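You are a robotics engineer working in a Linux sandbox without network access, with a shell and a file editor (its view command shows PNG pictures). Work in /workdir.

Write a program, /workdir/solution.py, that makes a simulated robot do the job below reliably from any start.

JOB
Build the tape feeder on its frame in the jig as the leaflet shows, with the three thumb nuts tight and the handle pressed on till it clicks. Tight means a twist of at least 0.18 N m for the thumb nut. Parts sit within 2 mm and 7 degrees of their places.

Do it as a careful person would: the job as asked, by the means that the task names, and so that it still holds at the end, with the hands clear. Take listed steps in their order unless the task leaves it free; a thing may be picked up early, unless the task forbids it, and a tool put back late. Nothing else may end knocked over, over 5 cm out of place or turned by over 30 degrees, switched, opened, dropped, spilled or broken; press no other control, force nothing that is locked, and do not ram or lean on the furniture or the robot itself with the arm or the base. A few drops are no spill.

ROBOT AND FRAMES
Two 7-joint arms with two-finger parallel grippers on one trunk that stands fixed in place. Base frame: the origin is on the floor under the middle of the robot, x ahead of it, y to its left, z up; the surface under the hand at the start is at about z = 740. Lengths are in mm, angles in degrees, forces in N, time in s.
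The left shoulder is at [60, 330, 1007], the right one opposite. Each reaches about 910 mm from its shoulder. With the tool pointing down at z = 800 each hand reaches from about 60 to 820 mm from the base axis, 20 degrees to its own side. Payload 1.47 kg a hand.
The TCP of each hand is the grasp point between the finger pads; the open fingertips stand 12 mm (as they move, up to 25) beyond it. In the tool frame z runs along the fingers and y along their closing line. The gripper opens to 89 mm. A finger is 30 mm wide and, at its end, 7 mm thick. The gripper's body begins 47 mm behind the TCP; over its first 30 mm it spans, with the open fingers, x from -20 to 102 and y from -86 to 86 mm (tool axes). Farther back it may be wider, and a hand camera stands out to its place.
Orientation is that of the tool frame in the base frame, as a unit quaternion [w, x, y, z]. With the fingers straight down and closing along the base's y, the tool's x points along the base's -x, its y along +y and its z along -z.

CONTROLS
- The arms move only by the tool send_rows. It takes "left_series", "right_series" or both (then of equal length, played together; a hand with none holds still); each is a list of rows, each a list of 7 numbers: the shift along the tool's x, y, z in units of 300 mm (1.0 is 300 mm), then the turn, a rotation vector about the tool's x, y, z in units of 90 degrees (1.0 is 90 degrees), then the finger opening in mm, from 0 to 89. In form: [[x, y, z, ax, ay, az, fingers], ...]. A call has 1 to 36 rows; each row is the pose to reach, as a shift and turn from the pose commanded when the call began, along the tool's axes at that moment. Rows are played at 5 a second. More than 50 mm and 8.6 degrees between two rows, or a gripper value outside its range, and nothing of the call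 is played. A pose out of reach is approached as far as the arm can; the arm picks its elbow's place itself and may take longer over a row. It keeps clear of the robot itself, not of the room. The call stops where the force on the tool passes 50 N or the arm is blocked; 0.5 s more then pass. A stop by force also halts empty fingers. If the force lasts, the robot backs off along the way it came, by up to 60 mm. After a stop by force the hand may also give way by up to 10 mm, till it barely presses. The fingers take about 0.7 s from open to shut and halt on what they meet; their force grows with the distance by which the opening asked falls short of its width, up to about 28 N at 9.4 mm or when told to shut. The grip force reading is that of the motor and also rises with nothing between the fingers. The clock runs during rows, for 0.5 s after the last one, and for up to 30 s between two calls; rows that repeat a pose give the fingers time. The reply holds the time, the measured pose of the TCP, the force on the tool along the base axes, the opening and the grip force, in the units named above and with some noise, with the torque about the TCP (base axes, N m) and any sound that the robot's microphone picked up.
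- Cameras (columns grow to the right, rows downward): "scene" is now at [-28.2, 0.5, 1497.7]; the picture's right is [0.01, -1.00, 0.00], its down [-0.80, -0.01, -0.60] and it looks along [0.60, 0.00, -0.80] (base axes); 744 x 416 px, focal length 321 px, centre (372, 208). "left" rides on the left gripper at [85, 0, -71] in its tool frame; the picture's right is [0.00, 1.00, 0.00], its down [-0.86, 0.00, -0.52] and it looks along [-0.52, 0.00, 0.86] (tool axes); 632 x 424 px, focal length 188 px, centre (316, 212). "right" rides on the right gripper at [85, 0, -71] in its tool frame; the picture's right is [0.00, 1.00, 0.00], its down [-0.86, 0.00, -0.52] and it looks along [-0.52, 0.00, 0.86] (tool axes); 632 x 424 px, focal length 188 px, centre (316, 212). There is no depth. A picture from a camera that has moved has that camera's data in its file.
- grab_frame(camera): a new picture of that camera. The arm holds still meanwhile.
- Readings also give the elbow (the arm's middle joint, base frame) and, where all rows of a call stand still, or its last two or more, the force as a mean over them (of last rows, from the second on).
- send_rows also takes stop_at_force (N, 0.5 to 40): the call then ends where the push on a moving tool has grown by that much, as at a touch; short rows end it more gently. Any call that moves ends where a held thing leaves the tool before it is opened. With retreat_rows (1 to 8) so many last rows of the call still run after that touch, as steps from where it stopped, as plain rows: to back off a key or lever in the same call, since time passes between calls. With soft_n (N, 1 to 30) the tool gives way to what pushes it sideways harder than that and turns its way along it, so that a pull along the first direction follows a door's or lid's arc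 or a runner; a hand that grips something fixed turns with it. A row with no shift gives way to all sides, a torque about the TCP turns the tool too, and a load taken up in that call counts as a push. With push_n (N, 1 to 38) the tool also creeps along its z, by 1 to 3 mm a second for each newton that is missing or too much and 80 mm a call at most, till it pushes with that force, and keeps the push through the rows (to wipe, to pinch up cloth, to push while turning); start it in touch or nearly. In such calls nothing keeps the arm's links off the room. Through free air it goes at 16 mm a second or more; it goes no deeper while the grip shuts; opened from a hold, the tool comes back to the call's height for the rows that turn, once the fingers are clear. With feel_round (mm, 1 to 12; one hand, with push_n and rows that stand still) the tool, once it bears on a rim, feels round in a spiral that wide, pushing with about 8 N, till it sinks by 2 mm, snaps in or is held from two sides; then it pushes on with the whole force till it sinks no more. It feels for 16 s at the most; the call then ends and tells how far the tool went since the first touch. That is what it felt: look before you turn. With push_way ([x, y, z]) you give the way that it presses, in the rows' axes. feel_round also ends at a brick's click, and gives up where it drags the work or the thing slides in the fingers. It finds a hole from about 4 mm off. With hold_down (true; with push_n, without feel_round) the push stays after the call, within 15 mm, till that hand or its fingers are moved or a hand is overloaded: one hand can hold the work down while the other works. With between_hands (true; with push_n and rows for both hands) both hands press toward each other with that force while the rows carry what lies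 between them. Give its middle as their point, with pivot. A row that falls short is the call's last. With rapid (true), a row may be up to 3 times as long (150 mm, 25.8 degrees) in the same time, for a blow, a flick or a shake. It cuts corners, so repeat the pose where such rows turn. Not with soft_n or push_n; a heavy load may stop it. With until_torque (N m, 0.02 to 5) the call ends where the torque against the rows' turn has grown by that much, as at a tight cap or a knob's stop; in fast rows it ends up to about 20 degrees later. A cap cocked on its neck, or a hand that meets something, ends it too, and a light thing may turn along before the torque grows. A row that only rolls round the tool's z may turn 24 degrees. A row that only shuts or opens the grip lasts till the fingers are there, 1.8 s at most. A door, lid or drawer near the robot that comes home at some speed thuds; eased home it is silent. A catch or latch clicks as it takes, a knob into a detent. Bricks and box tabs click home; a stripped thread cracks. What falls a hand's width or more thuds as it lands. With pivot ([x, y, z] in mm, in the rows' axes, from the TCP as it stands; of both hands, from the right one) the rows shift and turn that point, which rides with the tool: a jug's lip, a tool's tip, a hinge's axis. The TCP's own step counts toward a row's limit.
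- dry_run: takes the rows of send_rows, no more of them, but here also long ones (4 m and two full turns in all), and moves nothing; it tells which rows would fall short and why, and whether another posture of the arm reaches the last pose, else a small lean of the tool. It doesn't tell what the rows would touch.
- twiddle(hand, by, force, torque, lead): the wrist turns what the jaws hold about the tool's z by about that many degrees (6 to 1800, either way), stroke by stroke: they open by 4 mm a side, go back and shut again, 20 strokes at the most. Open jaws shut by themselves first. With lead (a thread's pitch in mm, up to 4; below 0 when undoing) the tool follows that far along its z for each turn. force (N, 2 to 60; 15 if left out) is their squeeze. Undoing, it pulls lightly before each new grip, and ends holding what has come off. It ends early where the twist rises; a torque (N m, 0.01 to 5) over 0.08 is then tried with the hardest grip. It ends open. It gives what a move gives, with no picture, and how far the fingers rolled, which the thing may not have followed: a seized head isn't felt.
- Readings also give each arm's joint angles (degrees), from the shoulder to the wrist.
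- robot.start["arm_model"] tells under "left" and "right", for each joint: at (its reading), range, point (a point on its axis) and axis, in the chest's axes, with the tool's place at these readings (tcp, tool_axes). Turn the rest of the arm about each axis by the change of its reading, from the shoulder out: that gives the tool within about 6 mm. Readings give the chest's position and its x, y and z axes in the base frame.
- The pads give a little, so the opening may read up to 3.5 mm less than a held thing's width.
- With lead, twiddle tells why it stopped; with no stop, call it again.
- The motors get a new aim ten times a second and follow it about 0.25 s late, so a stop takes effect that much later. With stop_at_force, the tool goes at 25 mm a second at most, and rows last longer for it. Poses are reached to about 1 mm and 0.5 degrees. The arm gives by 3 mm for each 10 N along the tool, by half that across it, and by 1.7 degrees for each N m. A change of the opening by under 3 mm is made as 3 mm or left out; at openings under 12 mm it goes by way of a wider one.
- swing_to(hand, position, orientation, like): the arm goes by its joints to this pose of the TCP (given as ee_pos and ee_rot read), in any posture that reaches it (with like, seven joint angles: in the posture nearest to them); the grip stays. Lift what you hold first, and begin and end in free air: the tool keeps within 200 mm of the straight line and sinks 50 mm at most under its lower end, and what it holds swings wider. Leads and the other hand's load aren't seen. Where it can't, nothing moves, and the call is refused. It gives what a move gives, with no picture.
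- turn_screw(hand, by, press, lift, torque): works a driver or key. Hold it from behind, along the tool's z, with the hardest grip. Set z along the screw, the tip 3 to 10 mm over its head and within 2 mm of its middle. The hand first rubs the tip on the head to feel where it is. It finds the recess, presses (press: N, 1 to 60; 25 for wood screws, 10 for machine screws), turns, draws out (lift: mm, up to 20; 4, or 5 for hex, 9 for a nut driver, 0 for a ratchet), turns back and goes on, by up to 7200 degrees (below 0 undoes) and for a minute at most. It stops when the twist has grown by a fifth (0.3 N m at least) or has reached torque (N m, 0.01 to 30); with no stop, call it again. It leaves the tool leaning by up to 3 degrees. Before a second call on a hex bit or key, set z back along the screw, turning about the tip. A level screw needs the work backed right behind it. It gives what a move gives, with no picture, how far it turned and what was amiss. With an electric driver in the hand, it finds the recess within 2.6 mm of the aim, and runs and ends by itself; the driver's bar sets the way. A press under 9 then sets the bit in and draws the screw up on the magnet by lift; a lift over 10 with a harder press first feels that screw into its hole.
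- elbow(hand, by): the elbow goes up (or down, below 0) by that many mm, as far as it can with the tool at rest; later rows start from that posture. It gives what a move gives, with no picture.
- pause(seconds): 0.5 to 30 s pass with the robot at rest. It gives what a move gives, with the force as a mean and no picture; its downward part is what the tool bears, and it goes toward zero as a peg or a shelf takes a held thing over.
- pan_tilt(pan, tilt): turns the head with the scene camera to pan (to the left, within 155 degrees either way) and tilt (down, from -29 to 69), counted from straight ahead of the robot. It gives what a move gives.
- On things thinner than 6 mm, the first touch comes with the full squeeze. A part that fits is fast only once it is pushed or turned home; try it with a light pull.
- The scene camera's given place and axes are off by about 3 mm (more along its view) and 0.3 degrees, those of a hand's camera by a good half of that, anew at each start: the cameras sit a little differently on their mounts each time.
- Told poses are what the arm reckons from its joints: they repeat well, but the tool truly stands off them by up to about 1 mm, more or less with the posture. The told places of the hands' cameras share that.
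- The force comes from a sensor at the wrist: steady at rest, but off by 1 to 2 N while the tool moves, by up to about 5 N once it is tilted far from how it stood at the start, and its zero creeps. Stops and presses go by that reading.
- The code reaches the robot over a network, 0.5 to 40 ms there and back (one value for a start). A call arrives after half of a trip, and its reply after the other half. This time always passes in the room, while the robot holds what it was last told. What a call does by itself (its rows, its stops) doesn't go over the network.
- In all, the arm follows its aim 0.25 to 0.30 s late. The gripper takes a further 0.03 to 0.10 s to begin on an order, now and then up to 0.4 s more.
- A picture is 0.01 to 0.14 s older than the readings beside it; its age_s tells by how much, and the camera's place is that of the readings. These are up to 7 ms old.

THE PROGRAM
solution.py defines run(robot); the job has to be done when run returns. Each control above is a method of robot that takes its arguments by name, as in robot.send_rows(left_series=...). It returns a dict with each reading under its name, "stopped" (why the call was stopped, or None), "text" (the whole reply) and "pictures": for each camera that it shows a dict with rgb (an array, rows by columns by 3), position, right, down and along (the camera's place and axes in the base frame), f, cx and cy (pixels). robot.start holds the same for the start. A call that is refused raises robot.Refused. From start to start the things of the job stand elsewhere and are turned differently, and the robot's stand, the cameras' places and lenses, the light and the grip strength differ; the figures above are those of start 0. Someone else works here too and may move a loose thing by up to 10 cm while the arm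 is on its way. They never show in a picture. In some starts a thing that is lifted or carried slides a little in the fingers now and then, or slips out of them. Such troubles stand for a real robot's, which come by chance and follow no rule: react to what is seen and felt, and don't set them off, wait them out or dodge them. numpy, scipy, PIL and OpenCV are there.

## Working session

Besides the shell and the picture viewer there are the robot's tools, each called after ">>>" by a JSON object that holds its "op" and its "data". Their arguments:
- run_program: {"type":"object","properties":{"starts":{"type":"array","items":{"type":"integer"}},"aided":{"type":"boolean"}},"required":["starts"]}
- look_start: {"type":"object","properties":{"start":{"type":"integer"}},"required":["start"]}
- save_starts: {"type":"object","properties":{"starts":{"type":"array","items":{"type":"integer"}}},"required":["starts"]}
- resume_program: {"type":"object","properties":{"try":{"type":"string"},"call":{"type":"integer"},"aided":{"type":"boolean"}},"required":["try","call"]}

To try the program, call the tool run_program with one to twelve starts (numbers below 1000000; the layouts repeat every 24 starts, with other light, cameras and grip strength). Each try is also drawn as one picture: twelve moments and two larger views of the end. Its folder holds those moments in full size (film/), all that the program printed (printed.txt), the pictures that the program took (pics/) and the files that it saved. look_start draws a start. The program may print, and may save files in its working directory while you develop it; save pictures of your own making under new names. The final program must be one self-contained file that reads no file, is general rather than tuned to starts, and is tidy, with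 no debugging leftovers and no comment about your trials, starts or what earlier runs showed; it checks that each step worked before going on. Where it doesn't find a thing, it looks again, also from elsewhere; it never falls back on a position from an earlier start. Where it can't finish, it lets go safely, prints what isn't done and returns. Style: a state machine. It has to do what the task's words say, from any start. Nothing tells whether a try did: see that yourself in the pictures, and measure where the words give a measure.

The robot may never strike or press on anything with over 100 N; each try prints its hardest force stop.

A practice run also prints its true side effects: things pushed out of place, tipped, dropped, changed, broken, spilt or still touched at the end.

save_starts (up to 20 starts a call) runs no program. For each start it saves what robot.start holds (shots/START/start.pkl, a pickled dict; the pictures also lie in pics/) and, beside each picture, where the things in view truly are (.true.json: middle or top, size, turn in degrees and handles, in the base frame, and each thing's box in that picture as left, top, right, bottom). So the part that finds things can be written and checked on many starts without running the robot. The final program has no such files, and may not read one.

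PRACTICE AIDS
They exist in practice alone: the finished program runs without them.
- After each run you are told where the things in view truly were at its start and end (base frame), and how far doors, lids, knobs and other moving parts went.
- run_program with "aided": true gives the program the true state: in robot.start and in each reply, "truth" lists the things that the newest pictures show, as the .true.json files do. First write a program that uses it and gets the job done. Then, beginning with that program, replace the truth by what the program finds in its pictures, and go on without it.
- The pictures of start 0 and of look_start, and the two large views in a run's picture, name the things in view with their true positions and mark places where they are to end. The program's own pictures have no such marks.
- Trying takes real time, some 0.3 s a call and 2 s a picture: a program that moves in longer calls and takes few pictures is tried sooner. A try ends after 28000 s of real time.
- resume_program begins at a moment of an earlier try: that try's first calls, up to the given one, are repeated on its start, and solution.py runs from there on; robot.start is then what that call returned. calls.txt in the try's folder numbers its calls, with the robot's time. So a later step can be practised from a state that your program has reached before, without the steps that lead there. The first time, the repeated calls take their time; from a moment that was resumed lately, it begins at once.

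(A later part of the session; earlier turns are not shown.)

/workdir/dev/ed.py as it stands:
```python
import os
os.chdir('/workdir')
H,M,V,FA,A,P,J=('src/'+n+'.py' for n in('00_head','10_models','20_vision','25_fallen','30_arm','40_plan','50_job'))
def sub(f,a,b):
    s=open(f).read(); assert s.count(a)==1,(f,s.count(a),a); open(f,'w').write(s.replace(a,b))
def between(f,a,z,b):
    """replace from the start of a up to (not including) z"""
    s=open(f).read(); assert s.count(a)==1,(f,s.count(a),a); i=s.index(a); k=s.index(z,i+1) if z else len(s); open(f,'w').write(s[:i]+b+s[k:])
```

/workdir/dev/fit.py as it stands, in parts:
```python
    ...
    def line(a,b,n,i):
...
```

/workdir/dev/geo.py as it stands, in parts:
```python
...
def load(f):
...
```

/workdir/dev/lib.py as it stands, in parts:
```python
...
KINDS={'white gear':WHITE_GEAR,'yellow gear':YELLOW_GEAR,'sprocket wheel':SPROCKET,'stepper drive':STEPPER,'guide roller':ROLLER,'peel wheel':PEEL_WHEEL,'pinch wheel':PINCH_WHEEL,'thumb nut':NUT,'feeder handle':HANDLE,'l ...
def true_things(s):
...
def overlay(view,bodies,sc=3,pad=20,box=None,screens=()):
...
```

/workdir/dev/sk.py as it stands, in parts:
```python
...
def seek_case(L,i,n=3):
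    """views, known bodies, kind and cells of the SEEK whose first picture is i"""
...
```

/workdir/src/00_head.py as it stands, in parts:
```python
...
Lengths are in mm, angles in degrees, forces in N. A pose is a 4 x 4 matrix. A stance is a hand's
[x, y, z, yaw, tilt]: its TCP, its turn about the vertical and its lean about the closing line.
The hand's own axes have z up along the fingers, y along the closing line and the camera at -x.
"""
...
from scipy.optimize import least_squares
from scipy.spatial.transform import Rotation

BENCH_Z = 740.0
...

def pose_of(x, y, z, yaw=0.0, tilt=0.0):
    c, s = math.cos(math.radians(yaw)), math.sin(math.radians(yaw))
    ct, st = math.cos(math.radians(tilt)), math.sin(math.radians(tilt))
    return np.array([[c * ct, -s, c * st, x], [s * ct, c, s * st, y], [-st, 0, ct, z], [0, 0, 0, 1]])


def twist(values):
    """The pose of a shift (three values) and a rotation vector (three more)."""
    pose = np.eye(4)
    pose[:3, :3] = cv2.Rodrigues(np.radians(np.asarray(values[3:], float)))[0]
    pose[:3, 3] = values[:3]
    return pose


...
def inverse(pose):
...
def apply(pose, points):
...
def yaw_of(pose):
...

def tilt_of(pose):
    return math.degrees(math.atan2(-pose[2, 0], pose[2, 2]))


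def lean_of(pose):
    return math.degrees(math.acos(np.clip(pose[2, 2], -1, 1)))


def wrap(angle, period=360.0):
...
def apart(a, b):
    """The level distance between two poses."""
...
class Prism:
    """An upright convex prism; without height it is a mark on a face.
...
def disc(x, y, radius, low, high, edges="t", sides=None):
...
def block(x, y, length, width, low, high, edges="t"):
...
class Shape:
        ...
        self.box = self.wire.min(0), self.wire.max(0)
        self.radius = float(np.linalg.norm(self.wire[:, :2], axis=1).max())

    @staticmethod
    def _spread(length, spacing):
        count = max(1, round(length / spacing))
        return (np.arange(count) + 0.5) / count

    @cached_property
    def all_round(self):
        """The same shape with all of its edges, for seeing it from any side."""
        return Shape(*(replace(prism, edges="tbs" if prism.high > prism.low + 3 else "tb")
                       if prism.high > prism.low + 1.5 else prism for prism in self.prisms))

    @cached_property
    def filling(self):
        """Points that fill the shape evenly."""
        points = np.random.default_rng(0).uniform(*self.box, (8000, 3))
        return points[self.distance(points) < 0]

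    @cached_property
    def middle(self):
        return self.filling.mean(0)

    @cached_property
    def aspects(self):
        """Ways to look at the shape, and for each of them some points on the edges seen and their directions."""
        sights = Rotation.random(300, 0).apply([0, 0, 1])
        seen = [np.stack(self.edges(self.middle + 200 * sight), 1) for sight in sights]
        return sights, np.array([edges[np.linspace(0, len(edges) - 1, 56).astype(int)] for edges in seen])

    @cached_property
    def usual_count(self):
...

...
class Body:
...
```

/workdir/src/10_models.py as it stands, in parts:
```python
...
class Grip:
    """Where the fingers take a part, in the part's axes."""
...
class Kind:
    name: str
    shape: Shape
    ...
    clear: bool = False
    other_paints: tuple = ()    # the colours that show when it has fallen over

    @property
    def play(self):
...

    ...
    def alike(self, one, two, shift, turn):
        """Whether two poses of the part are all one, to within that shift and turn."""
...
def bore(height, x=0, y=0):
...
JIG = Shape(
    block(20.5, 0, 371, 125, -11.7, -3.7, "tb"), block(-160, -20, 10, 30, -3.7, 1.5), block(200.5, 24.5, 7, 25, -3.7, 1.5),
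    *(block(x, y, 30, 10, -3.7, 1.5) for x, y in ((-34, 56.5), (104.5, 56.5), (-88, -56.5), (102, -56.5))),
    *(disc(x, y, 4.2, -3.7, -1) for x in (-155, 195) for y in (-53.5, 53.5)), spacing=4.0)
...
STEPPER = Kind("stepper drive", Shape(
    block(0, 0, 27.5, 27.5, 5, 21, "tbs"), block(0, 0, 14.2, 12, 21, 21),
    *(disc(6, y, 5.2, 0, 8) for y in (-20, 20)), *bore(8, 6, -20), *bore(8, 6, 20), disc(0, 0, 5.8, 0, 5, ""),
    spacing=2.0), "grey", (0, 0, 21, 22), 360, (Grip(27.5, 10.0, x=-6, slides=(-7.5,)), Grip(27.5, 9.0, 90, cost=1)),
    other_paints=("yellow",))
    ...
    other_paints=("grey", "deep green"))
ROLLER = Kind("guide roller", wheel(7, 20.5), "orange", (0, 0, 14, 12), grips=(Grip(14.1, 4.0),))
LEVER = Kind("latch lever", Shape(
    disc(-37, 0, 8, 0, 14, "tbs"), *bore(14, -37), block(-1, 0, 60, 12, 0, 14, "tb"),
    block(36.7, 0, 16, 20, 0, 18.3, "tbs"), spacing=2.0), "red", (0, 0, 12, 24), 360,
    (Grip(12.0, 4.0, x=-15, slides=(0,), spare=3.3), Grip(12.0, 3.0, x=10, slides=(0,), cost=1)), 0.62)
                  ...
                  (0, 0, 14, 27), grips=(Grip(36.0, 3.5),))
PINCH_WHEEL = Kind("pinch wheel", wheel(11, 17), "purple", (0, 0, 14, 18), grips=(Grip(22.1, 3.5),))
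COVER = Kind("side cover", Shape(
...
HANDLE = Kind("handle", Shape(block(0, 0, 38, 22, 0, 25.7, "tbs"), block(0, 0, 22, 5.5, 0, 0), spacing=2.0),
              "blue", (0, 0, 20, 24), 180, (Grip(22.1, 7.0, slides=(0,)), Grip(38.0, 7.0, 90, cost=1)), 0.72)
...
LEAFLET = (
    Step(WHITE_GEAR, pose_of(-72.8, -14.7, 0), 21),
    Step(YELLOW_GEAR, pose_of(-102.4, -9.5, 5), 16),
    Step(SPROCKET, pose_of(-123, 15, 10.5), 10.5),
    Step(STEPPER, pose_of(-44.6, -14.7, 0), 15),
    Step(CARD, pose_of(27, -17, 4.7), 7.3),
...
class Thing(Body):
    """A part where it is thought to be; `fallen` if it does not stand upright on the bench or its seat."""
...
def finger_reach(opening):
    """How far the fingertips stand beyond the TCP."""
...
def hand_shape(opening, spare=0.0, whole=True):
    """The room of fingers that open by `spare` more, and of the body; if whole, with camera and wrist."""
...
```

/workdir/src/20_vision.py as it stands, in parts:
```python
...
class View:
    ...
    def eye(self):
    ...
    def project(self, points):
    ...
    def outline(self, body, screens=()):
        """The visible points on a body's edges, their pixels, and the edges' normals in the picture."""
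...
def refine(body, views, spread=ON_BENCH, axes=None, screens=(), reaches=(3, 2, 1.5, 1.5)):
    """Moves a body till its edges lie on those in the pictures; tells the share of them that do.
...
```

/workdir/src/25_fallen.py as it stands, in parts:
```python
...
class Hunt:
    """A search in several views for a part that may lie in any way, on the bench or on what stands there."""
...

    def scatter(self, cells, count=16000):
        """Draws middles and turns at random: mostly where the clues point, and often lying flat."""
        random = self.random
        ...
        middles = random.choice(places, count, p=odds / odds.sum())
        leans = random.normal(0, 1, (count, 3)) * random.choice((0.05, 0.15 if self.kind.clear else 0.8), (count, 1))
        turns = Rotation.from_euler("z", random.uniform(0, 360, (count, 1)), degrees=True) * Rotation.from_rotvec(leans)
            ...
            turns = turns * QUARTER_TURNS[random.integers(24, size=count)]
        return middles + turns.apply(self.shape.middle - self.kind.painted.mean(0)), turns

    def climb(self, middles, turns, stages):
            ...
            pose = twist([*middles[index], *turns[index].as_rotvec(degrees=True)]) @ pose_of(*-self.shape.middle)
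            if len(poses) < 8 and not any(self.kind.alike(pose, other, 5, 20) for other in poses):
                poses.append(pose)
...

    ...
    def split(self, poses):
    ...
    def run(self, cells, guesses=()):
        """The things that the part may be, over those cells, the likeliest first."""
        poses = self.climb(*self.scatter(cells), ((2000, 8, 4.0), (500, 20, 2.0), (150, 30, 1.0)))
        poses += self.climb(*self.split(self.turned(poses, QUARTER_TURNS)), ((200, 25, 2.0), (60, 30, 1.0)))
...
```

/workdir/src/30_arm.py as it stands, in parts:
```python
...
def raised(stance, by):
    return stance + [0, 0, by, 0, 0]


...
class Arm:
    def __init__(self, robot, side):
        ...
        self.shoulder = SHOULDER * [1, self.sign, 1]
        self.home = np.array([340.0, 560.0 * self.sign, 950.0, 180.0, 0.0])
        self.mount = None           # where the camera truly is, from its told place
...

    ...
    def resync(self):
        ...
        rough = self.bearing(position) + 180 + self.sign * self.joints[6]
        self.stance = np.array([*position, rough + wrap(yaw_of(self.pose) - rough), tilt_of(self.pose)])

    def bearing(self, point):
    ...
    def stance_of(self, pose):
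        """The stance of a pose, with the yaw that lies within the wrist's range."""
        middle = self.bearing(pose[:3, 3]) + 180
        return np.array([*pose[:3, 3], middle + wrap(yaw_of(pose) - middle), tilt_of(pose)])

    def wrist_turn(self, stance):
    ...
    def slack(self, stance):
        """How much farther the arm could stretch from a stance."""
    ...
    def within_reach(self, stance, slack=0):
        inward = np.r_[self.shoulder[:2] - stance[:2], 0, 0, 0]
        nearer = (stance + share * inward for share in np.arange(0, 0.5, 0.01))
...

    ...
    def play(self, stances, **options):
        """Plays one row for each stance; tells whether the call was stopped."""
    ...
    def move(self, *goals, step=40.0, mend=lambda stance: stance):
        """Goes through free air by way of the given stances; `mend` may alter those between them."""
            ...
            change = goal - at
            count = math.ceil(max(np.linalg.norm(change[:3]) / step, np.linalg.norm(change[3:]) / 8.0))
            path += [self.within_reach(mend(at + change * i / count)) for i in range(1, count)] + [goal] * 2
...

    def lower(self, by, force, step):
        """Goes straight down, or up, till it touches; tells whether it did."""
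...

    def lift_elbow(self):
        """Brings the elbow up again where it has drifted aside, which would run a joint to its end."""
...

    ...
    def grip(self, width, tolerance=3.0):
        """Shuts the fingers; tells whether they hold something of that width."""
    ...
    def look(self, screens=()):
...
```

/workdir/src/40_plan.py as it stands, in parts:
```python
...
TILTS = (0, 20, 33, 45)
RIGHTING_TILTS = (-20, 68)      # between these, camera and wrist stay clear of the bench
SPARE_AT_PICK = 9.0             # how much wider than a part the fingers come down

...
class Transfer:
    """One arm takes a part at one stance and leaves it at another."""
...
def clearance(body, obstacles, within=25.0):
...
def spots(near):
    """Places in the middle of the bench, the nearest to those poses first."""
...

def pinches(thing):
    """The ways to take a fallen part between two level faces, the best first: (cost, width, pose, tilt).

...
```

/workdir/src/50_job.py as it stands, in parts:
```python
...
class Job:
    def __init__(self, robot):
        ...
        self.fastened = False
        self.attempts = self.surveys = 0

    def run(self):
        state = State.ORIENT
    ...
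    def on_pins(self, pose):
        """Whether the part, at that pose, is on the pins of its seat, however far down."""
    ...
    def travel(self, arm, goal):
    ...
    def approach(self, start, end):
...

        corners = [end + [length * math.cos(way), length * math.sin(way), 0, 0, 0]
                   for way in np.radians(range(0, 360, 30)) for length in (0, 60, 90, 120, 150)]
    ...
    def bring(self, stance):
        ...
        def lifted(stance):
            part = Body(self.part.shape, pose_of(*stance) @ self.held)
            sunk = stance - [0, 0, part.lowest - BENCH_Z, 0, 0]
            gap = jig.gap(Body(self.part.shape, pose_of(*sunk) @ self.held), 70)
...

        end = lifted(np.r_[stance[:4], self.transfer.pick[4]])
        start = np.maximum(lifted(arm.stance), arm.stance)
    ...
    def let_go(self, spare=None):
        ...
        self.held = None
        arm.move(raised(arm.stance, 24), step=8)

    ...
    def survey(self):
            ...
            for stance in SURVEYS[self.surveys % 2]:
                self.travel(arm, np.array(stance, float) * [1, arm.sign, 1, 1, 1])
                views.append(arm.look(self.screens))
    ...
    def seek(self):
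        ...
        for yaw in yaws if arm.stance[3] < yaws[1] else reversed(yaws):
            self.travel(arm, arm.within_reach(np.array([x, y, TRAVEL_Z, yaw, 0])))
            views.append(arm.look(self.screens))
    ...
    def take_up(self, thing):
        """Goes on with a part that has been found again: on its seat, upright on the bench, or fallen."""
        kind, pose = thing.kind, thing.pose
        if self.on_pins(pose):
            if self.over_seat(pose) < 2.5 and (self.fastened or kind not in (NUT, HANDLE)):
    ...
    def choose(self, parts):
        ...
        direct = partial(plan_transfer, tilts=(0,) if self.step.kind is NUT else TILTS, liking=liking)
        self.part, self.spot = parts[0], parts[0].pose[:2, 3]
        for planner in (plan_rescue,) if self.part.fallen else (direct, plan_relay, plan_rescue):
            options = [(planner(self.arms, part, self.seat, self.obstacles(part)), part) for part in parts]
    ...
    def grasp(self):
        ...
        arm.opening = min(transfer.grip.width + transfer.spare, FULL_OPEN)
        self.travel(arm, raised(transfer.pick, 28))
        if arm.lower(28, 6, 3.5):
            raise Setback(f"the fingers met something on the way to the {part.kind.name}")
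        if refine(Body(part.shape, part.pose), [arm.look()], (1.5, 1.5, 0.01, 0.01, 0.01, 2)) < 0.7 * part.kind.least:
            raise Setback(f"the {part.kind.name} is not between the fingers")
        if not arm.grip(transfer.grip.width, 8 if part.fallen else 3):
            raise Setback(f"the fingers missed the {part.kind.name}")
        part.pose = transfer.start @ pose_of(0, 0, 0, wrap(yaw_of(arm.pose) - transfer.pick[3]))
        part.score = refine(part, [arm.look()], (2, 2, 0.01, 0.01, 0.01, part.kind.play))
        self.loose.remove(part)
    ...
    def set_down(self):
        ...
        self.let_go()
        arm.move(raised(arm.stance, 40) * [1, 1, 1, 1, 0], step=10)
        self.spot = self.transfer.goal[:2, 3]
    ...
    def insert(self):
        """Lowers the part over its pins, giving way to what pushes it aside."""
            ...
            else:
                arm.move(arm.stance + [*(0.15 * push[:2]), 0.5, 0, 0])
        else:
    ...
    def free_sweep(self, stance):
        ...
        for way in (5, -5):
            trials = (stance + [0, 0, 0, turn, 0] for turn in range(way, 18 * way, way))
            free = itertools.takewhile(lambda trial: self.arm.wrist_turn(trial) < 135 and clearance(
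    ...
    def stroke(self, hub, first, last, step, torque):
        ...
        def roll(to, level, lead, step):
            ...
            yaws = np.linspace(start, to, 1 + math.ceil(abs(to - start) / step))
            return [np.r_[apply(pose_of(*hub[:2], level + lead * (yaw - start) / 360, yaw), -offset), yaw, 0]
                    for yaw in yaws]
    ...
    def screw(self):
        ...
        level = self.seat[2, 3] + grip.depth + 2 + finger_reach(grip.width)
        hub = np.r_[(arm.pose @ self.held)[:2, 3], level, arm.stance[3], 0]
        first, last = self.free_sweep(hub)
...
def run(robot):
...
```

View /workdir/v1.png

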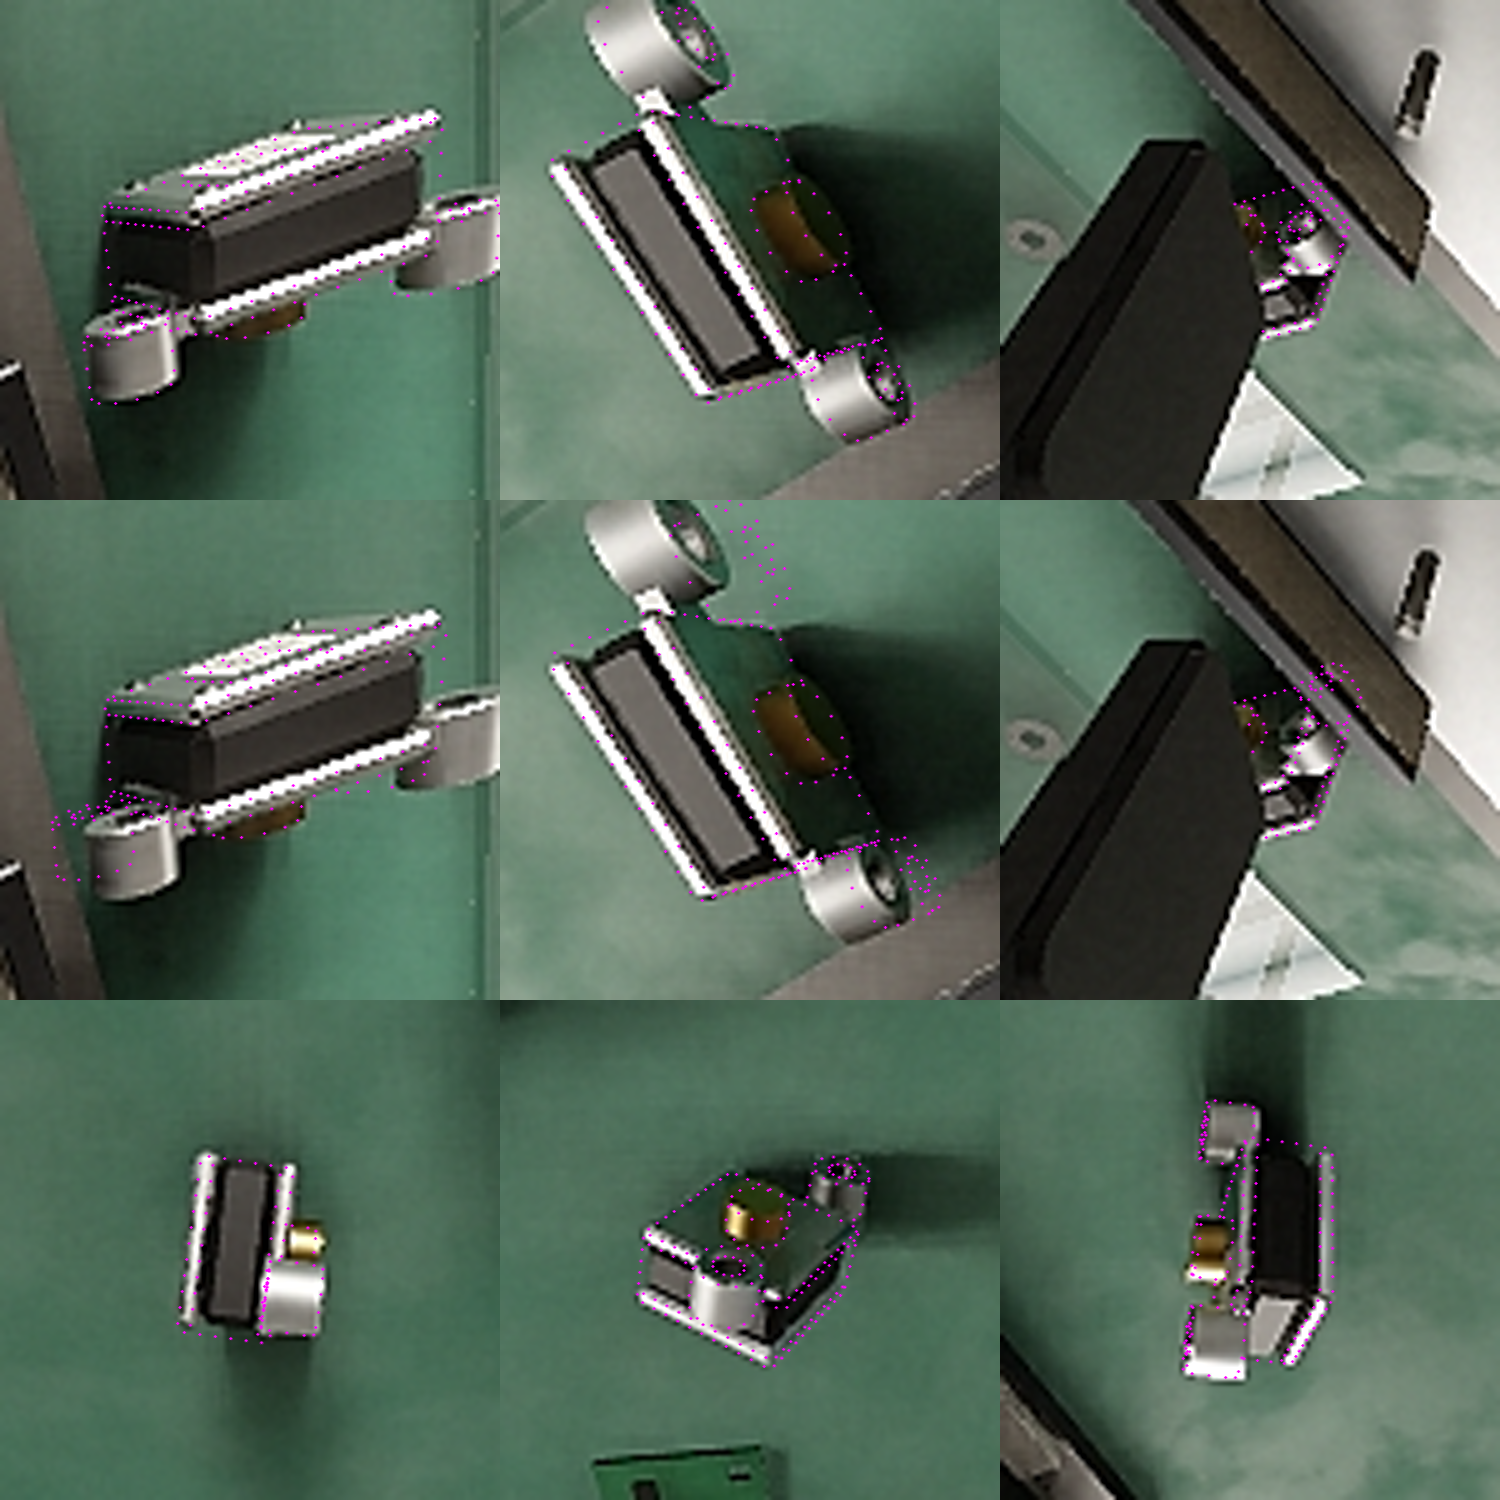

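```bash
cd /workdir && rm -rf src_bak_025 && cp -r src src_bak_025 && cat > /tmp/e.py <<'E'
import sys; sys.path.insert(0,'dev')
from ed import *
sub(H,'''[x, y, z, yaw, tilt]: its TCP, its turn about the vertical and its lean about the closing line.
''','''[x, y, z, yaw, tilt, roll]: its TCP, its turn about the vertical, its lean about the closing line,
and the slope of that line.
''')
sub(H,"from scipy.spatial.transform","from scipy.spatial import ConvexHull\nfrom scipy.spatial.transform")
between(H,"def pose_of(","def twist(",'''def pose_of(x, y, z, yaw=0.0, tilt=0.0, roll=0.0):
    (c, s), (ct, st), (cr, sr) = ((math.cos(a), math.sin(a)) for a in map(math.radians, (yaw, tilt, roll)))
    return np.array([[c * ct - s * sr * st, -s * cr, c * st + s * sr * ct, x],
                     [s * ct + c * sr * st, c * cr, s * st - c * sr * ct, y],
                     [-cr * st, sr, cr * ct, z], [0, 0, 0, 1]])


''')
between(H,"def tilt_of(","def lean_of(",'''def tilt_and_roll(pose):
    return np.degrees([math.atan2(-pose[2, 0], pose[2, 2]), math.asin(np.clip(pose[2, 1], -1, 1))])


''')
sub(H,'''    @cached_property
    def aspects(self):''','''    @cached_property
    def hull(self):
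        """The faces of its hull: their normals, each divided by the face's distance from the middle."""
        planes = np.unique(ConvexHull(self.wire - self.middle).equations.round(5), axis=0)
        return planes[:, :3] / -planes[:, 3:]

    @cached_property
    def rests(self):
        """For each face of the hull, which way is up in the shape's axes once it has toppled from there."""
        downs = self.hull
        for _ in range(12):
            downs = self.hull[(downs @ self.hull.T).argmax(1)]
        return -downs / np.linalg.norm(downs, axis=1, keepdims=True)

    def settle(self, ups):
        """Which ways end up, in the shape's axes, when it is left on the bench with those ways up."""
        return self.rests[(ups @ self.hull.T).argmin(-1)]

    @cached_property
    def aspects(self):''')
sub(M,'''    block(0, 0, 27.5, 27.5, 5, 21, "tbs"), block(0, 0, 14.2, 12, 21, 21),
    *(disc(6, y, 5.2, 0, 8) for y in (-20, 20)), *bore(8, 6, -20), *bore(8, 6, 20), disc(0, 0, 5.8, 0, 5, ""),
''','''    *(block(0, 0, 27.7, 27.7, z, z + 2, "tb") for z in (6.3, 19)), block(0, 0, 14.2, 12, 21, 21),
    Prism(np.array([[-3, -4], [3, -4], [4, -3], [4, 3], [3, 4], [-3, 4], [-4, 3], [-4, -3]]) * 3.44, 8.3, 19, "s"),
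    *(disc(6, y, 5.2, 0, 8) for y in (-20, 20)), *bore(8, 6, -20), *bore(8, 6, 20), disc(0, 0, 5.2, 0.8, 6.3, ""),
''')
sub(M,'''    other_paints: tuple = ()    # the colours that show when it has fallen over
''','''    other_paints: tuple = ()    # the colours that show when it has fallen over
    reversible: bool = False    # whether it is the same upside down
''')
sub(M,"grips=(Grip(14.1, 4.0),))","grips=(Grip(14.1, 4.0),), reversible=True)")
sub(M,"grips=(Grip(22.1, 3.5),))","grips=(Grip(22.1, 3.5),),\n                   reversible=True)")

# arm
sub(A,'''    return stance + [0, 0, by, 0, 0]
''','''    return stance + [0, 0, by, 0, 0, 0]


def backed(stance, by):
    """The stance moved up as far as that goes along the pads."""
    return stance + [*pose_of(0, 0, 0, stance[3], 0, stance[5])[:3, 2] * by, 0, 0, 0]
''')
sub(A,"950.0, 180.0, 0.0])","950.0, 180.0, 0.0, 0.0])")
sub(A,"tilt_of(self.pose)])","*tilt_and_roll(self.pose)])")
sub(A,"tilt_of(pose)])","*tilt_and_roll(pose)])")
sub(A,"self.shoulder[:2] - stance[:2], 0, 0, 0]","self.shoulder[:2] - stance[:2], 0, 0, 0, 0]")
sub(A,"np.linalg.norm(change[3:]) / 8.0","abs(change[3:]).sum() / 8.3")
between(A,"    def lower(","    def lift_elbow",'''    def touch(self, goal, force, step):
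        """Goes straight toward a stance till it touches; tells whether it did."""
        count = min(36, max(1, math.ceil(np.linalg.norm((goal - self.stance)[:3]) / step)))
        return self.play(np.linspace(self.stance, goal, count + 1)[1:], stop_at_force=force)

    def lower(self, by, force, step):
        return self.touch(raised(self.stance, -by), force, step)

''')

# plan
sub(P,"RIGHTING_TILTS = (-20, 68)      # between these, camera and wrist stay clear of the bench\n","")
between(P,"def pinches(",None,'''# ---------------------------------------------------------------- planning to right a fallen part

RELEASES = np.array([pose_of(0, 0, 0, 0, tilt, roll) for tilt in range(-30, 77, 5) for roll in range(-60, 61, 10)
                     if lean_of(pose_of(0, 0, 0, 0, tilt, roll)) < 76])
RELEASE_UPS = RELEASES[:, 2, :3]
WOBBLES = np.array([np.eye(3), *Rotation.from_rotvec(0.16 * np.r_[np.eye(3), -np.eye(3)]).as_matrix()])
SPARE_AT_RELEASE = 7.0


@cache
def hand_depths(width):
    """How far the hand extends under its TCP in each of the releases."""
    return -(hand_shape(width, SPARE_AT_RELEASE).wire @ RELEASE_UPS.T).min(0)


def pinches(thing, random, count=4000):
    """Draws ways to take a part between two opposite faces that are not too flat: (cost, width, the hand's pose)."""
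    prisms = [prism for prism in thing.shape.prisms if prism.high > prism.low]
    for _ in range(count):
        prism = prisms[random.integers(len(prisms))]
        centre, height = prism.outline.mean(0), prism.high - prism.low
        first, second = np.roll(prism.outline - centre, random.integers(len(prism.outline)), 0)[:2]
        half, breadth = np.r_[(first + second) / 2, 0], np.linalg.norm(second - first)
        axes = np.array([half, [*(second - first) / 2, 0], [0, 0, height / 2]])
        if random.random() < 0.25:
            axes = np.array([axes[2], 0.8 * axes[0], 0.8 * np.cross(half, [0, 0, 1]) if len(prism.outline) > 4
                             else axes[1]])
        shares = random.uniform(-0.8, 0.8, 2)
        point = np.r_[centre, prism.low + height / 2] + shares @ axes[1:]
        width, *sizes = 2 * np.linalg.norm(axes, axis=1)
        x, y, slope = thing.pose[:3, :3] @ axes[0] * random.choice((-2, 2)) / width
        if not 4 < width < 72 or abs(slope) > 0.65:
            continue
        tilt, across, along = random.uniform((-30, -13, 2), (57, 13, 16))
        roll = np.clip(math.degrees(math.asin(slope)), -25, 25)
        pose = pose_of(*apply(thing.pose, point), math.degrees(math.atan2(-x, y)), tilt, roll)
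        margin = min(along, 15 - abs(across), max(sizes * (1 - abs(shares)) / 2), 7)
        cost = 8 / margin + 6 / max(sizes) + 5 * abs(slope) + abs(tilt) / 15 \\
            + np.linalg.norm(point - thing.shape.middle) / 15
        yield cost, round(width), pose @ pose_of(across, 0, finger_reach(width) - along)


def best_release(thing, width, held):
    """How to lean a hand so that the part, held so, most surely ends upright: (cost, the hand's pose over the bench)."""
    ups = RELEASE_UPS @ held[:3, :3]
    uprightness = np.r_[ups[None], thing.shape.settle(ups @ WOBBLES)][..., 2]
    leans = np.degrees(np.arccos(np.clip(abs(uprightness) if thing.kind.reversible else uprightness, -1, 1)))
    depths = -(apply(held, thing.shape.wire) @ RELEASE_UPS.T).min(0)
    falls = np.maximum(hand_depths(width) + 1 - depths, 0)
    costs = (8 * (leans[1:] > 15) + leans[1:] / 12).mean(0) + leans[0] / 40 + falls / 3 \\
        + 2 * (1 - RELEASE_UPS[:, 2]) + 2 * abs(RELEASE_UPS[:, 1])
    best = costs.argmin()
    return costs[best], pose_of(0, 0, BENCH_Z + depths[best] + falls[best]) @ RELEASES[best]


def plan_rescue(arms, thing, goal, obstacles, random):
    """A transfer that takes a part as it lies and stands it as upright as it can on a free place, or None."""
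    ways, best = [], None
    for cost, width, pose in pinches(thing, random):
        if Body(hand_shape(width), pose).lowest > BENCH_Z + 1.5:
            to_release, release = best_release(thing, width, inverse(pose) @ thing.pose)
            ways.append((cost + to_release + random.random(), width, pose, release))
    for (cost, width, pose, release), arm in itertools.product(sorted(ways, key=lambda way: way[0]), arms):
        if best and cost >= best.cost:
            break
        pick = arm.stance_of(pose)
        if min(arm.slack(pick), arm.slack(raised(pick, 70))) <= 0 \\
                or arm.wrist_turn(pick) > (100 if lean_of(pose) > 21 else 160):
            continue
        for spare in (10.0, 5.0):
            hands = [Body(hand_shape(width, spare), pose_of(*backed(pick, by))) for by in (0, 7, 14)]
            gap = min(clearance(hands[0], obstacles, 4), 4)
            total = cost + (4 - gap) ** 2 / 4 + 10 / spare - 1 + (arm.wrist_turn(pick) / 120) ** 2
            if gap > 0 and (best is None or total < best.cost) and all(hand.gap(thing, 2) > 1 for hand in hands):
                best = Transfer(total, arm, Grip(width, 0, spare=SPARE_AT_RELEASE), spare, pick,
                                arm.stance_of(release), thing.pose, goal)
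    return best and with_free_place(best, thing, obstacles)


def with_free_place(transfer, thing, obstacles):
    """Moves a rescue's end to a free place; a hand that leans far does so across the arm's plane."""
    arm, (height, _, *leans) = transfer.arm, transfer.drop[2:]
    held, hand = inverse(pose_of(*transfer.pick)) @ thing.pose, hand_shape(transfer.grip.width, SPARE_AT_RELEASE)
    x, y, z = pose_of(0, 0, 0, 0, *leans)[:3, 2]
    turns = [wrap(side - math.degrees(math.atan2(y, x))) for side in (-90, 90)] if z < 0.9 else range(-105, 106, 15)
    for spot in spots((thing.pose, transfer.goal)):
        yaws = [arm.bearing(spot) + 180 + turn for turn in turns if abs(turn) < 110]
        for yaw in sorted(yaws, key=lambda yaw: abs(yaw - transfer.pick[3])):
            drop = np.array([*spot, height, yaw, *leans])
            pose = pose_of(*drop)
            if 40 < arm.slack(drop) < 270 and clearance(Body(thing.shape, pose @ held), obstacles, 35) >= 35 \\
                    and clearance(Body(hand, pose), obstacles) > 15:
                return replace(transfer, drop=drop, goal=pose @ held)
    return None
''')

# job
sub(J,"np.array(stance, float) * [1, arm.sign, 1, 1, 1]","np.r_[stance, 0.0] * [1, arm.sign, 1, 1, 1, 1]")
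sub(J,"length * math.sin(way), 0, 0, 0]","length * math.sin(way), 0, 0, 0, 0]")
sub(J,"sunk = stance - [0, 0, part.lowest - BENCH_Z, 0, 0]","sunk = raised(stance, BENCH_Z - part.lowest)")
sub(J,"np.r_[stance[:4], self.transfer.pick[4]]","np.r_[stance[:4], self.transfer.pick[4:]]")
sub(J,"arm.move(raised(arm.stance, 24), step=8)","arm.move(backed(arm.stance, 24), step=8)")
sub(J,"TRAVEL_Z, yaw, 0])","TRAVEL_Z, yaw, 0, 0])")
sub(J,"raised(arm.stance, 40) * [1, 1, 1, 1, 0]","raised(arm.stance, 40) * [1, 1, 1, 1, 0, 0]")
sub(J,"[*(0.15 * push[:2]), 0.5, 0, 0]","[*(0.15 * push[:2]), 0.5, 0, 0, 0]")
sub(J,"stance + [0, 0, 0, turn, 0]","stance + [0, 0, 0, turn, 0, 0]")
sub(J,"-offset), yaw, 0]","-offset), yaw, 0, 0]")
sub(J,"level, arm.stance[3], 0]","level, arm.stance[3], 0, 0]")
sub(J,'''        self.travel(arm, raised(transfer.pick, 28))
        if arm.lower(28, 6, 3.5):''','''        self.travel(arm, backed(transfer.pick, 28))
        if arm.touch(transfer.pick, 6, 3.5):''')
sub(J,'''        if refine(Body(part.shape, part.pose), [arm.look()], (1.5, 1.5, 0.01, 0.01, 0.01, 2)) < 0.7 * part.kind.least:
''','''        level = pose_of(*part.pose[:3, 3])
        if refine(Body(part.shape, part.pose), [arm.look()], (1.5, 1.5, 0.01, 0.01, 0.01, 2), level) \\
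                < 0.7 * part.kind.least:
''')
sub(J,"(2, 2, 0.01, 0.01, 0.01, part.kind.play))","(2, 2, 0.01, 0.01, 0.01, part.kind.play), level)")
sub(J,"part.pose = transfer.start @ pose_of(0, 0, 0, wrap(yaw_of(arm.pose) - transfer.pick[3]))","part.pose = level @ pose_of(0, 0, 0, wrap(yaw_of(arm.pose) - transfer.pick[3])) @ inverse(level) @ transfer.start")
sub(J,'''        self.part, self.spot = parts[0], parts[0].pose[:2, 3]
        for planner in (plan_rescue,) if self.part.fallen else (direct, plan_relay, plan_rescue):''','''        rescue = partial(plan_rescue, random=self.random)
        self.part, self.spot = parts[0], parts[0].pose[:2, 3]
        for planner in (rescue,) if self.part.fallen else (direct, plan_relay, rescue):''')
sub(J,"        self.attempts = self.surveys = 0\n","        self.attempts = self.surveys = 0\n        self.random = np.random.default_rng(0)\n")
sub(J,'''        kind, pose = thing.kind, thing.pose
        if self.on_pins(pose):''','''        kind = thing.kind
        if kind.reversible and lean_of(thing.pose) > 90:
            thing.pose = thing.pose @ pose_of(0, 0, kind.shape.box[1][2], 0, 180)
        pose = thing.pose
        if self.on_pins(pose):''')
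E
python /tmp/e.py && grep -n "tilt_of" -r src dev | head; cat dev/t13.py
```

```text
dev/t7.py:6:    P=apply(inverse(b.pose)@F.pose,F.shape.wire); d=b.shape.distance(P); print(g.x,round(tilt_of(h)),round(b.gap(F),2),F.shape.wire[d.argmin()],d.min())
from lib import *
class R: start=pickle.load(open('shots/0/start.pkl','rb'))
arms=[Arm(R,'left'),Arm(R,'right')]
F,T=true_things(0); rng=np.random.default_rng(1)
for kind in KINDS.values():
  out=[]
  for lean,ax in ((0,0),(90,0),(90,90),(135,0),(180,0)):
    if kind is COVER and lean: continue
    p=pose_of(450,330,0,rng.uniform(0,360),lean)@pose_of(0,0,0,ax)
    t=Thing(kind,p,True); p[2,3]=BENCH_Z-t.lowest
    t0=time.time(); r=plan_rescue(arms,t,F.pose,[F,Body(JIG,F.pose),*[o for o in T if o.kind is not kind]])
    out.append(f'{lean}/{ax}:'+(f'{r.arm.side[0]} w{r.grip.width:.0f} {r.pick[4]:.0f}>{r.drop[4]:.0f} left{lean_of(r.goal):.0f} fall{Body(t.shape,r.goal).lowest-BENCH_Z:.0f} {time.time()-t0:.0f}s' if r else 'NONE'))
  print(kind.name[:6],' | '.join(out))
```

```bash
cd /workdir && cat > /tmp/e.py <<'E'
import sys; sys.path.insert(0,'dev')
from ed import *
sub(P,'''        if Body(hand_shape(width), pose).lowest > BENCH_Z + 1.5:
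''','''        hand = Body(hand_shape(width), pose)
        if hand.lowest > BENCH_Z + 1.5 and hand.gap(thing, 2) > -1.5:
''')
E
python /tmp/e.py; cat > dev/t13.py <<'E'
from lib import *
class R: start=pickle.load(open('shots/0/start.pkl','rb'))
arms=[Arm(R,'left'),Arm(R,'right')]
F,T=true_things(0); rng=np.random.default_rng(1)
for kind in KINDS.values():
  out=[]; S=kind.shape.all_round; seen=[]
  for up in S.settle(Rotation.random(300,0).apply([0,0,1])):
    key=up if kind.period else np.array([np.hypot(*up[:2]),0,up[2]])
    if kind.reversible: key=abs(key)
    key=abs(key)*[1,1,0]+key*[kind is STEPPER or kind is LEVER,0,1]
    if up[2]>0.99 or any(np.linalg.norm(key-s)<0.3 for s in seen): continue
    seen.append(key)
    p=pose_of(450,330,0,rng.uniform(0,360))@twist([0,0,0,*Rotation.align_vectors([[0,0,1]],[up])[0].as_rotvec(degrees=True)])
    t=Thing(kind,p,True); p[2,3]=BENCH_Z-t.lowest
    t0=time.time(); r=plan_rescue(arms,t,F.pose,[F,Body(JIG,F.pose),*[o for o in T if o.kind is not kind]],rng)
    print(kind.name[:6],np.round(up,1),(f'{r.arm.side[0]} c{r.cost:.0f} w{r.grip.width:.0f} {r.pick[4]:.0f}>{r.drop[4]:.0f},{r.drop[5]:.0f} left{lean_of(r.goal):.0f} rest{np.degrees(np.arccos(S.settle(r.goal[2,:3])[2])):.0f} fall{Body(t.shape,r.goal).lowest-BENCH_Z:.0f}' if r else 'NONE'),f'{time.time()-t0:.0f}s')
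E
python dev/t13.py
```

```text
white  [ 0.7 -0.3 -0.7] NONE 1s
white  [ 0.  0. -1.] NONE 2s
yellow [-0.  0. -1.] NONE 1s
yellow [-0.8 -0.6 -0. ] NONE 1s
sprock [ 0. -0. -1.] NONE 1s
sprock [-1.   0.2  0. ] NONE 3s
steppe [ 0.5 -0.8 -0. ] NONE 1s
steppe [ 0.  0. -1.] NONE 1s
steppe [ 1. -0. -0.] NONE 1s
steppe [-1.  0.  0.] NONE 1s
steppe [0.5 0.  0.8] NONE 1s
guide  [ 0.6 -0.8  0. ] NONE 0s
guide  [ 0. -0. -1.] NONE 1s
peel w [ 0.6 -0.8 -0. ] NONE 2s
peel w [ 0. -0. -1.] NONE 1s
pinch  [ 0.6 -0.8 -0. ] NONE 1s
pinch  [ 0. -0. -1.] NONE 1s
thumb  [ 0.7 -0.7  0. ] NONE 0s
thumb  [ 0. -0. -1.] NONE 0s
handle [-0. -1. -0.] NONE 1s
handle [-0. -0. -1.] NONE 2s
handle [ 1. -0. -0.] NONE 2s
latch  [ 0. -1.  0.] NONE 1s
latch  [ 0.1 -0.  -1. ] NONE 1s
latch  [-1. -0. -0.] NONE 2s
contro [-0. -0. -1.] NONE 1s
contro [ 0.  -0.6 -0.8] NONE 1s
side c [-0. -0. -1.] NONE 0s
side c [-0. -1. -0.] NONE 1s
```

```bash
cd /workdir && cat > /tmp/d.py <<'E'
import sys; sys.path.insert(0,'dev')
from lib import *
rng=np.random.default_rng(1); kind=HANDLE
p=pose_of(450,330,0,20,90); t=Thing(kind,p,True); p[2,3]=BENCH_Z-t.lowest
W=list(pinches(t,rng)); print(len(W))
H=[Body(hand_shape(w),q) for c,w,q in W]; print(sum(h.lowest>741.5 for h in H), np.percentile([h.gap(t,2) for h in H],[10,50,90]), np.percentile([Body(hand_shape(w,10.),q).gap(t,2) for c,w,q in W],[10,50,90]))
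c,w,q=W[0]; print(best_release(t,w,inverse(q)@p))
class R: start=pickle.load(open('shots/0/start.pkl','rb'))
a=Arm(R,'left'); print(a.stance_of(q),a.slack(a.stance_of(q)))
E
python /tmp/d.py; sed -n '/^def plan_rescue/,/^def with/p' src/40_plan.py | head -12
```

```text
2484
1560 [-0.   -0.    0.15] [-0.   -0.    0.15]
(np.float64(5.089985899617891), array([[  0.87,   0.  ,  -0.5 ,   0.  ],
       [  0.  ,   1.  ,   0.  ,   0.  ],
       [  0.5 ,   0.  ,   0.87, 770.26],
       [  0.  ,   0.  ,   0.  ,   1.  ]]))
[452.95 331.07 764.77  20.    17.81   0.  ] 249.6284829535274
def plan_rescue(arms, thing, goal, obstacles, random):
    """A transfer that takes a part as it lies and stands it as upright as it can on a free place, or None."""
    ways, best = [], None
    for cost, width, pose in pinches(thing, random):
        hand = Body(hand_shape(width), pose)
        if hand.lowest > BENCH_Z + 1.5 and hand.gap(thing, 2) > -1.5:
            to_release, release = best_release(thing, width, inverse(pose) @ thing.pose)
            ways.append((cost + to_release + random.random(), width, pose, release))
    for (cost, width, pose, release), arm in itertools.product(sorted(ways, key=lambda way: way[0]), arms):
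        if best and cost >= best.cost:
            break
        pick = arm.stance_of(pose)
```

```bash
cd /workdir && cat > /tmp/e.py <<'E'
import sys; sys.path.insert(0,'dev')
from ed import *
between(P,"            hands = [Body(hand_shape(width, spare)","                best = Transfer(total",'''            gap = clearance(Body(hand_shape(width, spare), pose), obstacles, 4)
            total = cost + (4 - gap) ** 2 / 4 + 10 / spare - 1 + (arm.wrist_turn(pick) / 120) ** 2
            descent = (Body(hand_shape(width + spare), pose_of(*backed(pick, by))) for by in (0, 7, 14))
            if gap > 0 and (best is None or total < best.cost) and all(hand.gap(thing, 2) > 1 for hand in descent):
''')
E
python /tmp/e.py; python dev/t13.py
```

```text
white  [ 0.7 -0.3 -0.7] l c8 w42 0>65,0 left67 rest0 fall0 1s
white  [ 0.  0. -1.] l c19 w42 -29>75,0 left76 rest0 fall11 1s
yellow [-0.  0. -1.] l c17 w44 -28>75,10 left77 rest0 fall6 1s
yellow [-0.8 -0.6 -0. ] l c7 w5 -0>-0,-20 left70 rest0 fall0 1s
sprock [ 0. -0. -1.] l c24 w46 -24>75,10 left81 rest90 fall5 1s
sprock [-1.   0.2  0. ] l c5 w10 9>-15,-20 left70 rest0 fall0 1s
steppe [ 0.5 -0.8 -0. ] l c7 w28 6>-30,0 left54 rest8 fall0 1s
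steppe [ 0.  0. -1.] l c23 w28 -4>65,0 left111 rest90 fall0 1s
steppe [ 1. -0. -0.] l c7 w28 -5>75,0 left10 rest8 fall-0 1s
steppe [-1.  0.  0.] l c6 w28 -7>55,0 left28 rest0 fall0 1s
steppe [0.5 0.  0.8] l c4 w28 3>-30,0 left0 rest0 fall0 1s
guide  [ 0.6 -0.8  0. ] l c7 w14 7>70,0 left27 rest0 fall0 0s
guide  [ 0. -0. -1.] l c2 w14 -1>-0,0 left179 rest180 fall0 1s
peel w [ 0.6 -0.8 -0. ] l c5 w36 4>45,0 left49 rest0 fall0 1s
peel w [ 0. -0. -1.] l c22 w36 -1>75,0 left104 rest90 fall0 1s
pinch  [ 0.6 -0.8 -0. ] l c6 w22 -5>45,0 left140 rest180 fall0 0s
pinch  [ 0. -0. -1.] l c2 w22 1>-0,0 left179 rest180 fall0 1s
thumb  [ 0.7 -0.7  0. ] l c6 w25 1>-30,0 left59 rest0 fall1 0s
thumb  [ 0. -0. -1.] l c24 w25 -3>70,0 left107 rest90 fall0 1s
handle [-0. -1. -0.] l c6 w38 47>-15,0 left28 rest0 fall0 1s
handle [-0. -0. -1.] l c21 w22 -4>65,0 left111 rest90 fall0 1s
handle [ 1. -0. -0.] l c4 w22 14>-30,0 left46 rest0 fall0 1s
latch  [ 0. -1.  0.] l c6 w14 1>45,40 left50 rest0 fall0 0s
latch  [ 0.1 -0.  -1. ] l c10 w12 -30>75,0 left78 rest0 fall0 1s
latch  [-1. -0. -0.] l c5 w14 5>-10,20 left70 rest0 fall0 1s
contro [-0. -0. -1.] l c12 w40 -21>75,0 left84 rest0 fall0 1s
contro [ 0.  -0.6 -0.8] l c7 w70 3>75,0 left68 rest0 fall0 1s
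side c [-0. -0. -1.] NONE 1s
side c [-0. -1. -0.] l c5 w60 -4>45,0 left41 rest0 fall-0 1s
```

```bash
cd /workdir && cat > /tmp/e.py <<'E'
import sys; sys.path.insert(0,'dev')
from ed import *
sub(M,"disc(0, 0, 5.2, 0.8, 6.3, \"\")","disc(0, 0, 5.2, 0, 6.3, \"\")")
sub(P,"leans[0] / 40","leans[0] / 18")
between(FA,"        leans = random.normal","        return middles + turns",'''        ups = self.shape.settle(random.normal(0, 1, (count, 3)) + [0, 0, 9 * self.kind.clear])
        x, y, z = (ups + random.normal(0, 1, (count, 3)) * random.choice((0.03, 0.2, 0.8), (count, 1))).T
        turns = Rotation.from_euler("ZYZ", np.c_[random.uniform(0, math.tau, count), -np.arctan2(np.hypot(x, y), z),
                                                 -np.arctan2(y, x)])
''')
sub(FA,"and often lying flat.","and often as the part would come to rest.")
sub(FA,"count=16000","count=30000")
sub(FA,"((2000, 8, 4.0), (500, 20, 2.0), (150, 30, 1.0))","((4000, 10, 4.0), (1000, 20, 2.0), (300, 30, 1.0))")
sub(FA,"len(poses) < 8","len(poses) < 12")
E
python /tmp/e.py; cat > dev/t21.py <<'E'
# t21.py RUNGLOB... : redo the seeks of aided runs, compare with the truth
from sk import *
import sys
from multiprocessing import Pool
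def load(run): return [l for f in sorted(glob.glob(f'{run}/seek*.pkl'),key=lambda f:int(f.split('seek')[-1][:-4])) for l in pickle.load(open(f,'rb'))]
def truth_of(L,i,kind):
    tr=[t for l in L[i:i+3] for t in (l[5]['truth'] or []) if kind.name in t['name']]
    known=[p[:2,3] for n,p in L[i][5]['loose']]+[(L[i][5]['frame']@s.seat)[:2,3] for s in LEAFLET[:L[i][5]['step']] if s.kind is kind]
    tr=[t for t in tr if all(np.linalg.norm(np.array(t['centre'][:2])-k)>5 for k in known)]
    return min(tr,key=lambda t:np.linalg.norm(np.array(t['centre'][:2])-L[i][5]['spot'])) if tr else None
def job(run):
    L=load(run); I=[i for i,l in enumerate(L) if l[0]=='seek'][::3]; seen={}; out=[]
    for k,i in enumerate(I):
        kind=LEAFLET[L[i][5]['step']].kind; t=truth_of(L,i,kind)
        if not t: continue
        key=(kind.name,round(t['tilt']/15)); seen[key]=seen.get(key,0)+1
        if seen[key]>(4 if t['tilt']>5 else 1): continue
        kind,views,known,cells,seat,bench=seek_case(L,i); t0=time.time()
        R=Hunt(kind,views,known,bench).run(cells); r=R[0]; c=apply(r.pose,(r.shape.box[0]+r.shape.box[1])/2)
        e=np.linalg.norm(c-t['centre']); dl=abs(lean_of(r.pose)-t['tilt']); dl=min(dl,abs(180-lean_of(r.pose)-t['tilt'])) if kind.reversible else dl
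        other=[o for o in R if not kind.alike(o.pose,r.pose,5,20) and not(kind.reversible and np.linalg.norm(apply(o.pose,o.shape.middle)-c)<4)]
        out.append(f"{run[5:8]}_{run.split('start')[1]}/{k} {kind.name[:5]} t{t['tilt']} z{t['centre'][2]:.0f} e{e:.1f} dl{dl:.0f} s{r.score:.2f}/{other[0].score if other else 0:.2f}"+(' BAD' if e>3.5 or dl>12 else ''))
    return out
if __name__=='__main__':
    runs=sorted(r for g in sys.argv[1:] for r in glob.glob('runs/'+g+'*'))
    with Pool(2) as p:
        for o in p.imap(job,runs): print(' | '.join(o),flush=True)
E
OMP_NUM_THREADS=1 OPENBLAS_NUM_THREADS=1 python dev/t21.py 025
```

```text
025_65/0 white t0 z751 e1.7 dl1 s1.94/0.18 | 025_65/1 stepp t90 z754 e1.0 dl8 s1.59/1.19 | 025_65/2 stepp t90 z759 e1.4 dl0 s1.39/1.17 | 025_65/3 stepp t90 z759 e0.9 dl1 s1.24/0.90 | 025_65/4 stepp t90 z759 e1.5 dl1 s1.39/1.12 | 025_65/7 stepp t0 z751 e1.8 dl1 s1.80/1.53 | 025_65/9 contr t0 z746 e0.7 dl0 s2.00/1.61 | 025_65/10 latch t90 z749 e1.0 dl4 s1.58/1.41 | 025_65/11 latch t90 z749 e1.7 dl0 s1.80/1.59 | 025_65/12 latch t90 z749 e1.0 dl4 s1.76/1.56 | 025_65/13 latch t90 z749 e1.0 dl5 s1.72/1.53
025_66/0 sproc t0 z745 e0.7 dl2 s2.06/1.61 | 025_66/1 stepp t180 z751 e1.3 dl1 s1.62/1.23 | 025_66/2 stepp t180 z751 e1.4 dl3 s1.55/1.17 | 025_66/3 stepp t180 z751 e0.7 dl5 s1.51/1.17 | 025_66/4 stepp t180 z751 e1.5 dl2 s1.62/1.16
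025_67/0 contr t0 z746 e0.9 dl1 s2.17/1.89 | 025_67/1 guide t90 z747 e0.9 dl0 s1.85/0.26 | 025_67/2 guide t180 z750 e0.8 dl1 s2.01/0.69 | 025_67/3 pinch t180 z748 e0.7 dl2 s1.93/0.47 | 025_67/4 peel  t0 z749 e1.1 dl1 s2.20/1.76 | 025_67/5 thumb t0 z747 e1.3 dl1 s1.53/1.18
025_68/0 white t119 z755 e72.8 dl39 s-0.43/-0.51 BAD | 025_68/1 white t119 z755 e182.1 dl116 s0.37/0.23 BAD | 025_68/2 white t119 z755 e1.1 dl1 s1.23/0.22 | 025_68/3 white t0 z751 e2.0 dl1 s1.96/0.13 | 025_68/4 guide t3 z784 e1.6 dl1 s1.49/0.84 | 025_68/5 guide t90 z747 e1.3 dl1 s1.87/0.46 | 025_68/7 latch t90 z749 e0.9 dl2 s1.65/1.43 | 025_68/8 latch t90 z749 e0.8 dl0 s1.91/1.59 | 025_68/9 latch t90 z749 e1.1 dl1 s1.92/1.63 | 025_68/10 latch t90 z749 e1.1 dl2 s1.91/1.57
025_69/0 white t55 z763 e1.6 dl0 s1.21/0.31 | 025_69/1 white t0 z751 e1.9 dl1 s1.81/0.23 | 025_69/2 sproc t0 z745 e0.8 dl2 s2.09/1.64 | 025_69/3 stepp t0 z751 e0.3 dl1 s1.66/1.35 | 025_69/4 latch t0 z749 e1.3 dl1 s1.85/1.66 | 025_69/5 pinch t0 z749 e1.9 dl0 s1.91/0.00 | 025_69/6 handl t180 z753 e1.4 dl0 s1.87/1.68 | 025_69/7 handl t90 z751 e0.5 dl0 s1.88/1.72 | 025_69/8 handl t0 z753 e0.9 dl1 s1.76/1.45
025_70/0 white t0 z751 e1.6 dl0 s1.69/0.36 | 025_70/1 guide t95 z761 e0.8 dl1 s1.04/0.76 | 025_70/2 guide t95 z761 e3.7 dl12 s1.06/0.42 BAD | 025_70/3 guide t95 z761 e0.7 dl1 s1.08/1.03 | 025_70/4 guide t95 z761 e4.0 dl12 s1.09/1.03 BAD
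```

```bash
cd /workdir && cat > /tmp/d.py <<'E'
import sys; sys.path.insert(0,'dev')
from t21 import *
L=load('runs/025_start68'); I=[i for i,l in enumerate(L) if l[0]=='seek'][::3]
kind,views,known,cells,seat,bench=seek_case(L,I[0]); print(L[I[0]][5]['spot'])
a=np.hstack([v.rgb.astype(np.uint8) for v in views])
L=load('runs/025_start70'); I=[i for i,l in enumerate(L) if l[0]=='seek'][::3]
kind,views,known,cells,seat,bench=seek_case(L,I[2]); R=Hunt(kind,views,known,bench).run(cells)
b=[]
for v in views:
    h=39; c=np.clip(v.project(np.array([538,24,761.])).astype(int)-h,0,[632-2*h,424-2*h]); b.append(cv2.resize(overlay(v,[R[0]]+[k for k in known if apart(k.pose,R[0].pose)<60],8,box=np.r_[c,c+2*h]),(632,632)))
cv2.imwrite('v1.png',np.vstack([a,np.hstack(b)])[...,::-1])
E
python /tmp/d.py
```

```text
[560.2  91.8]
```

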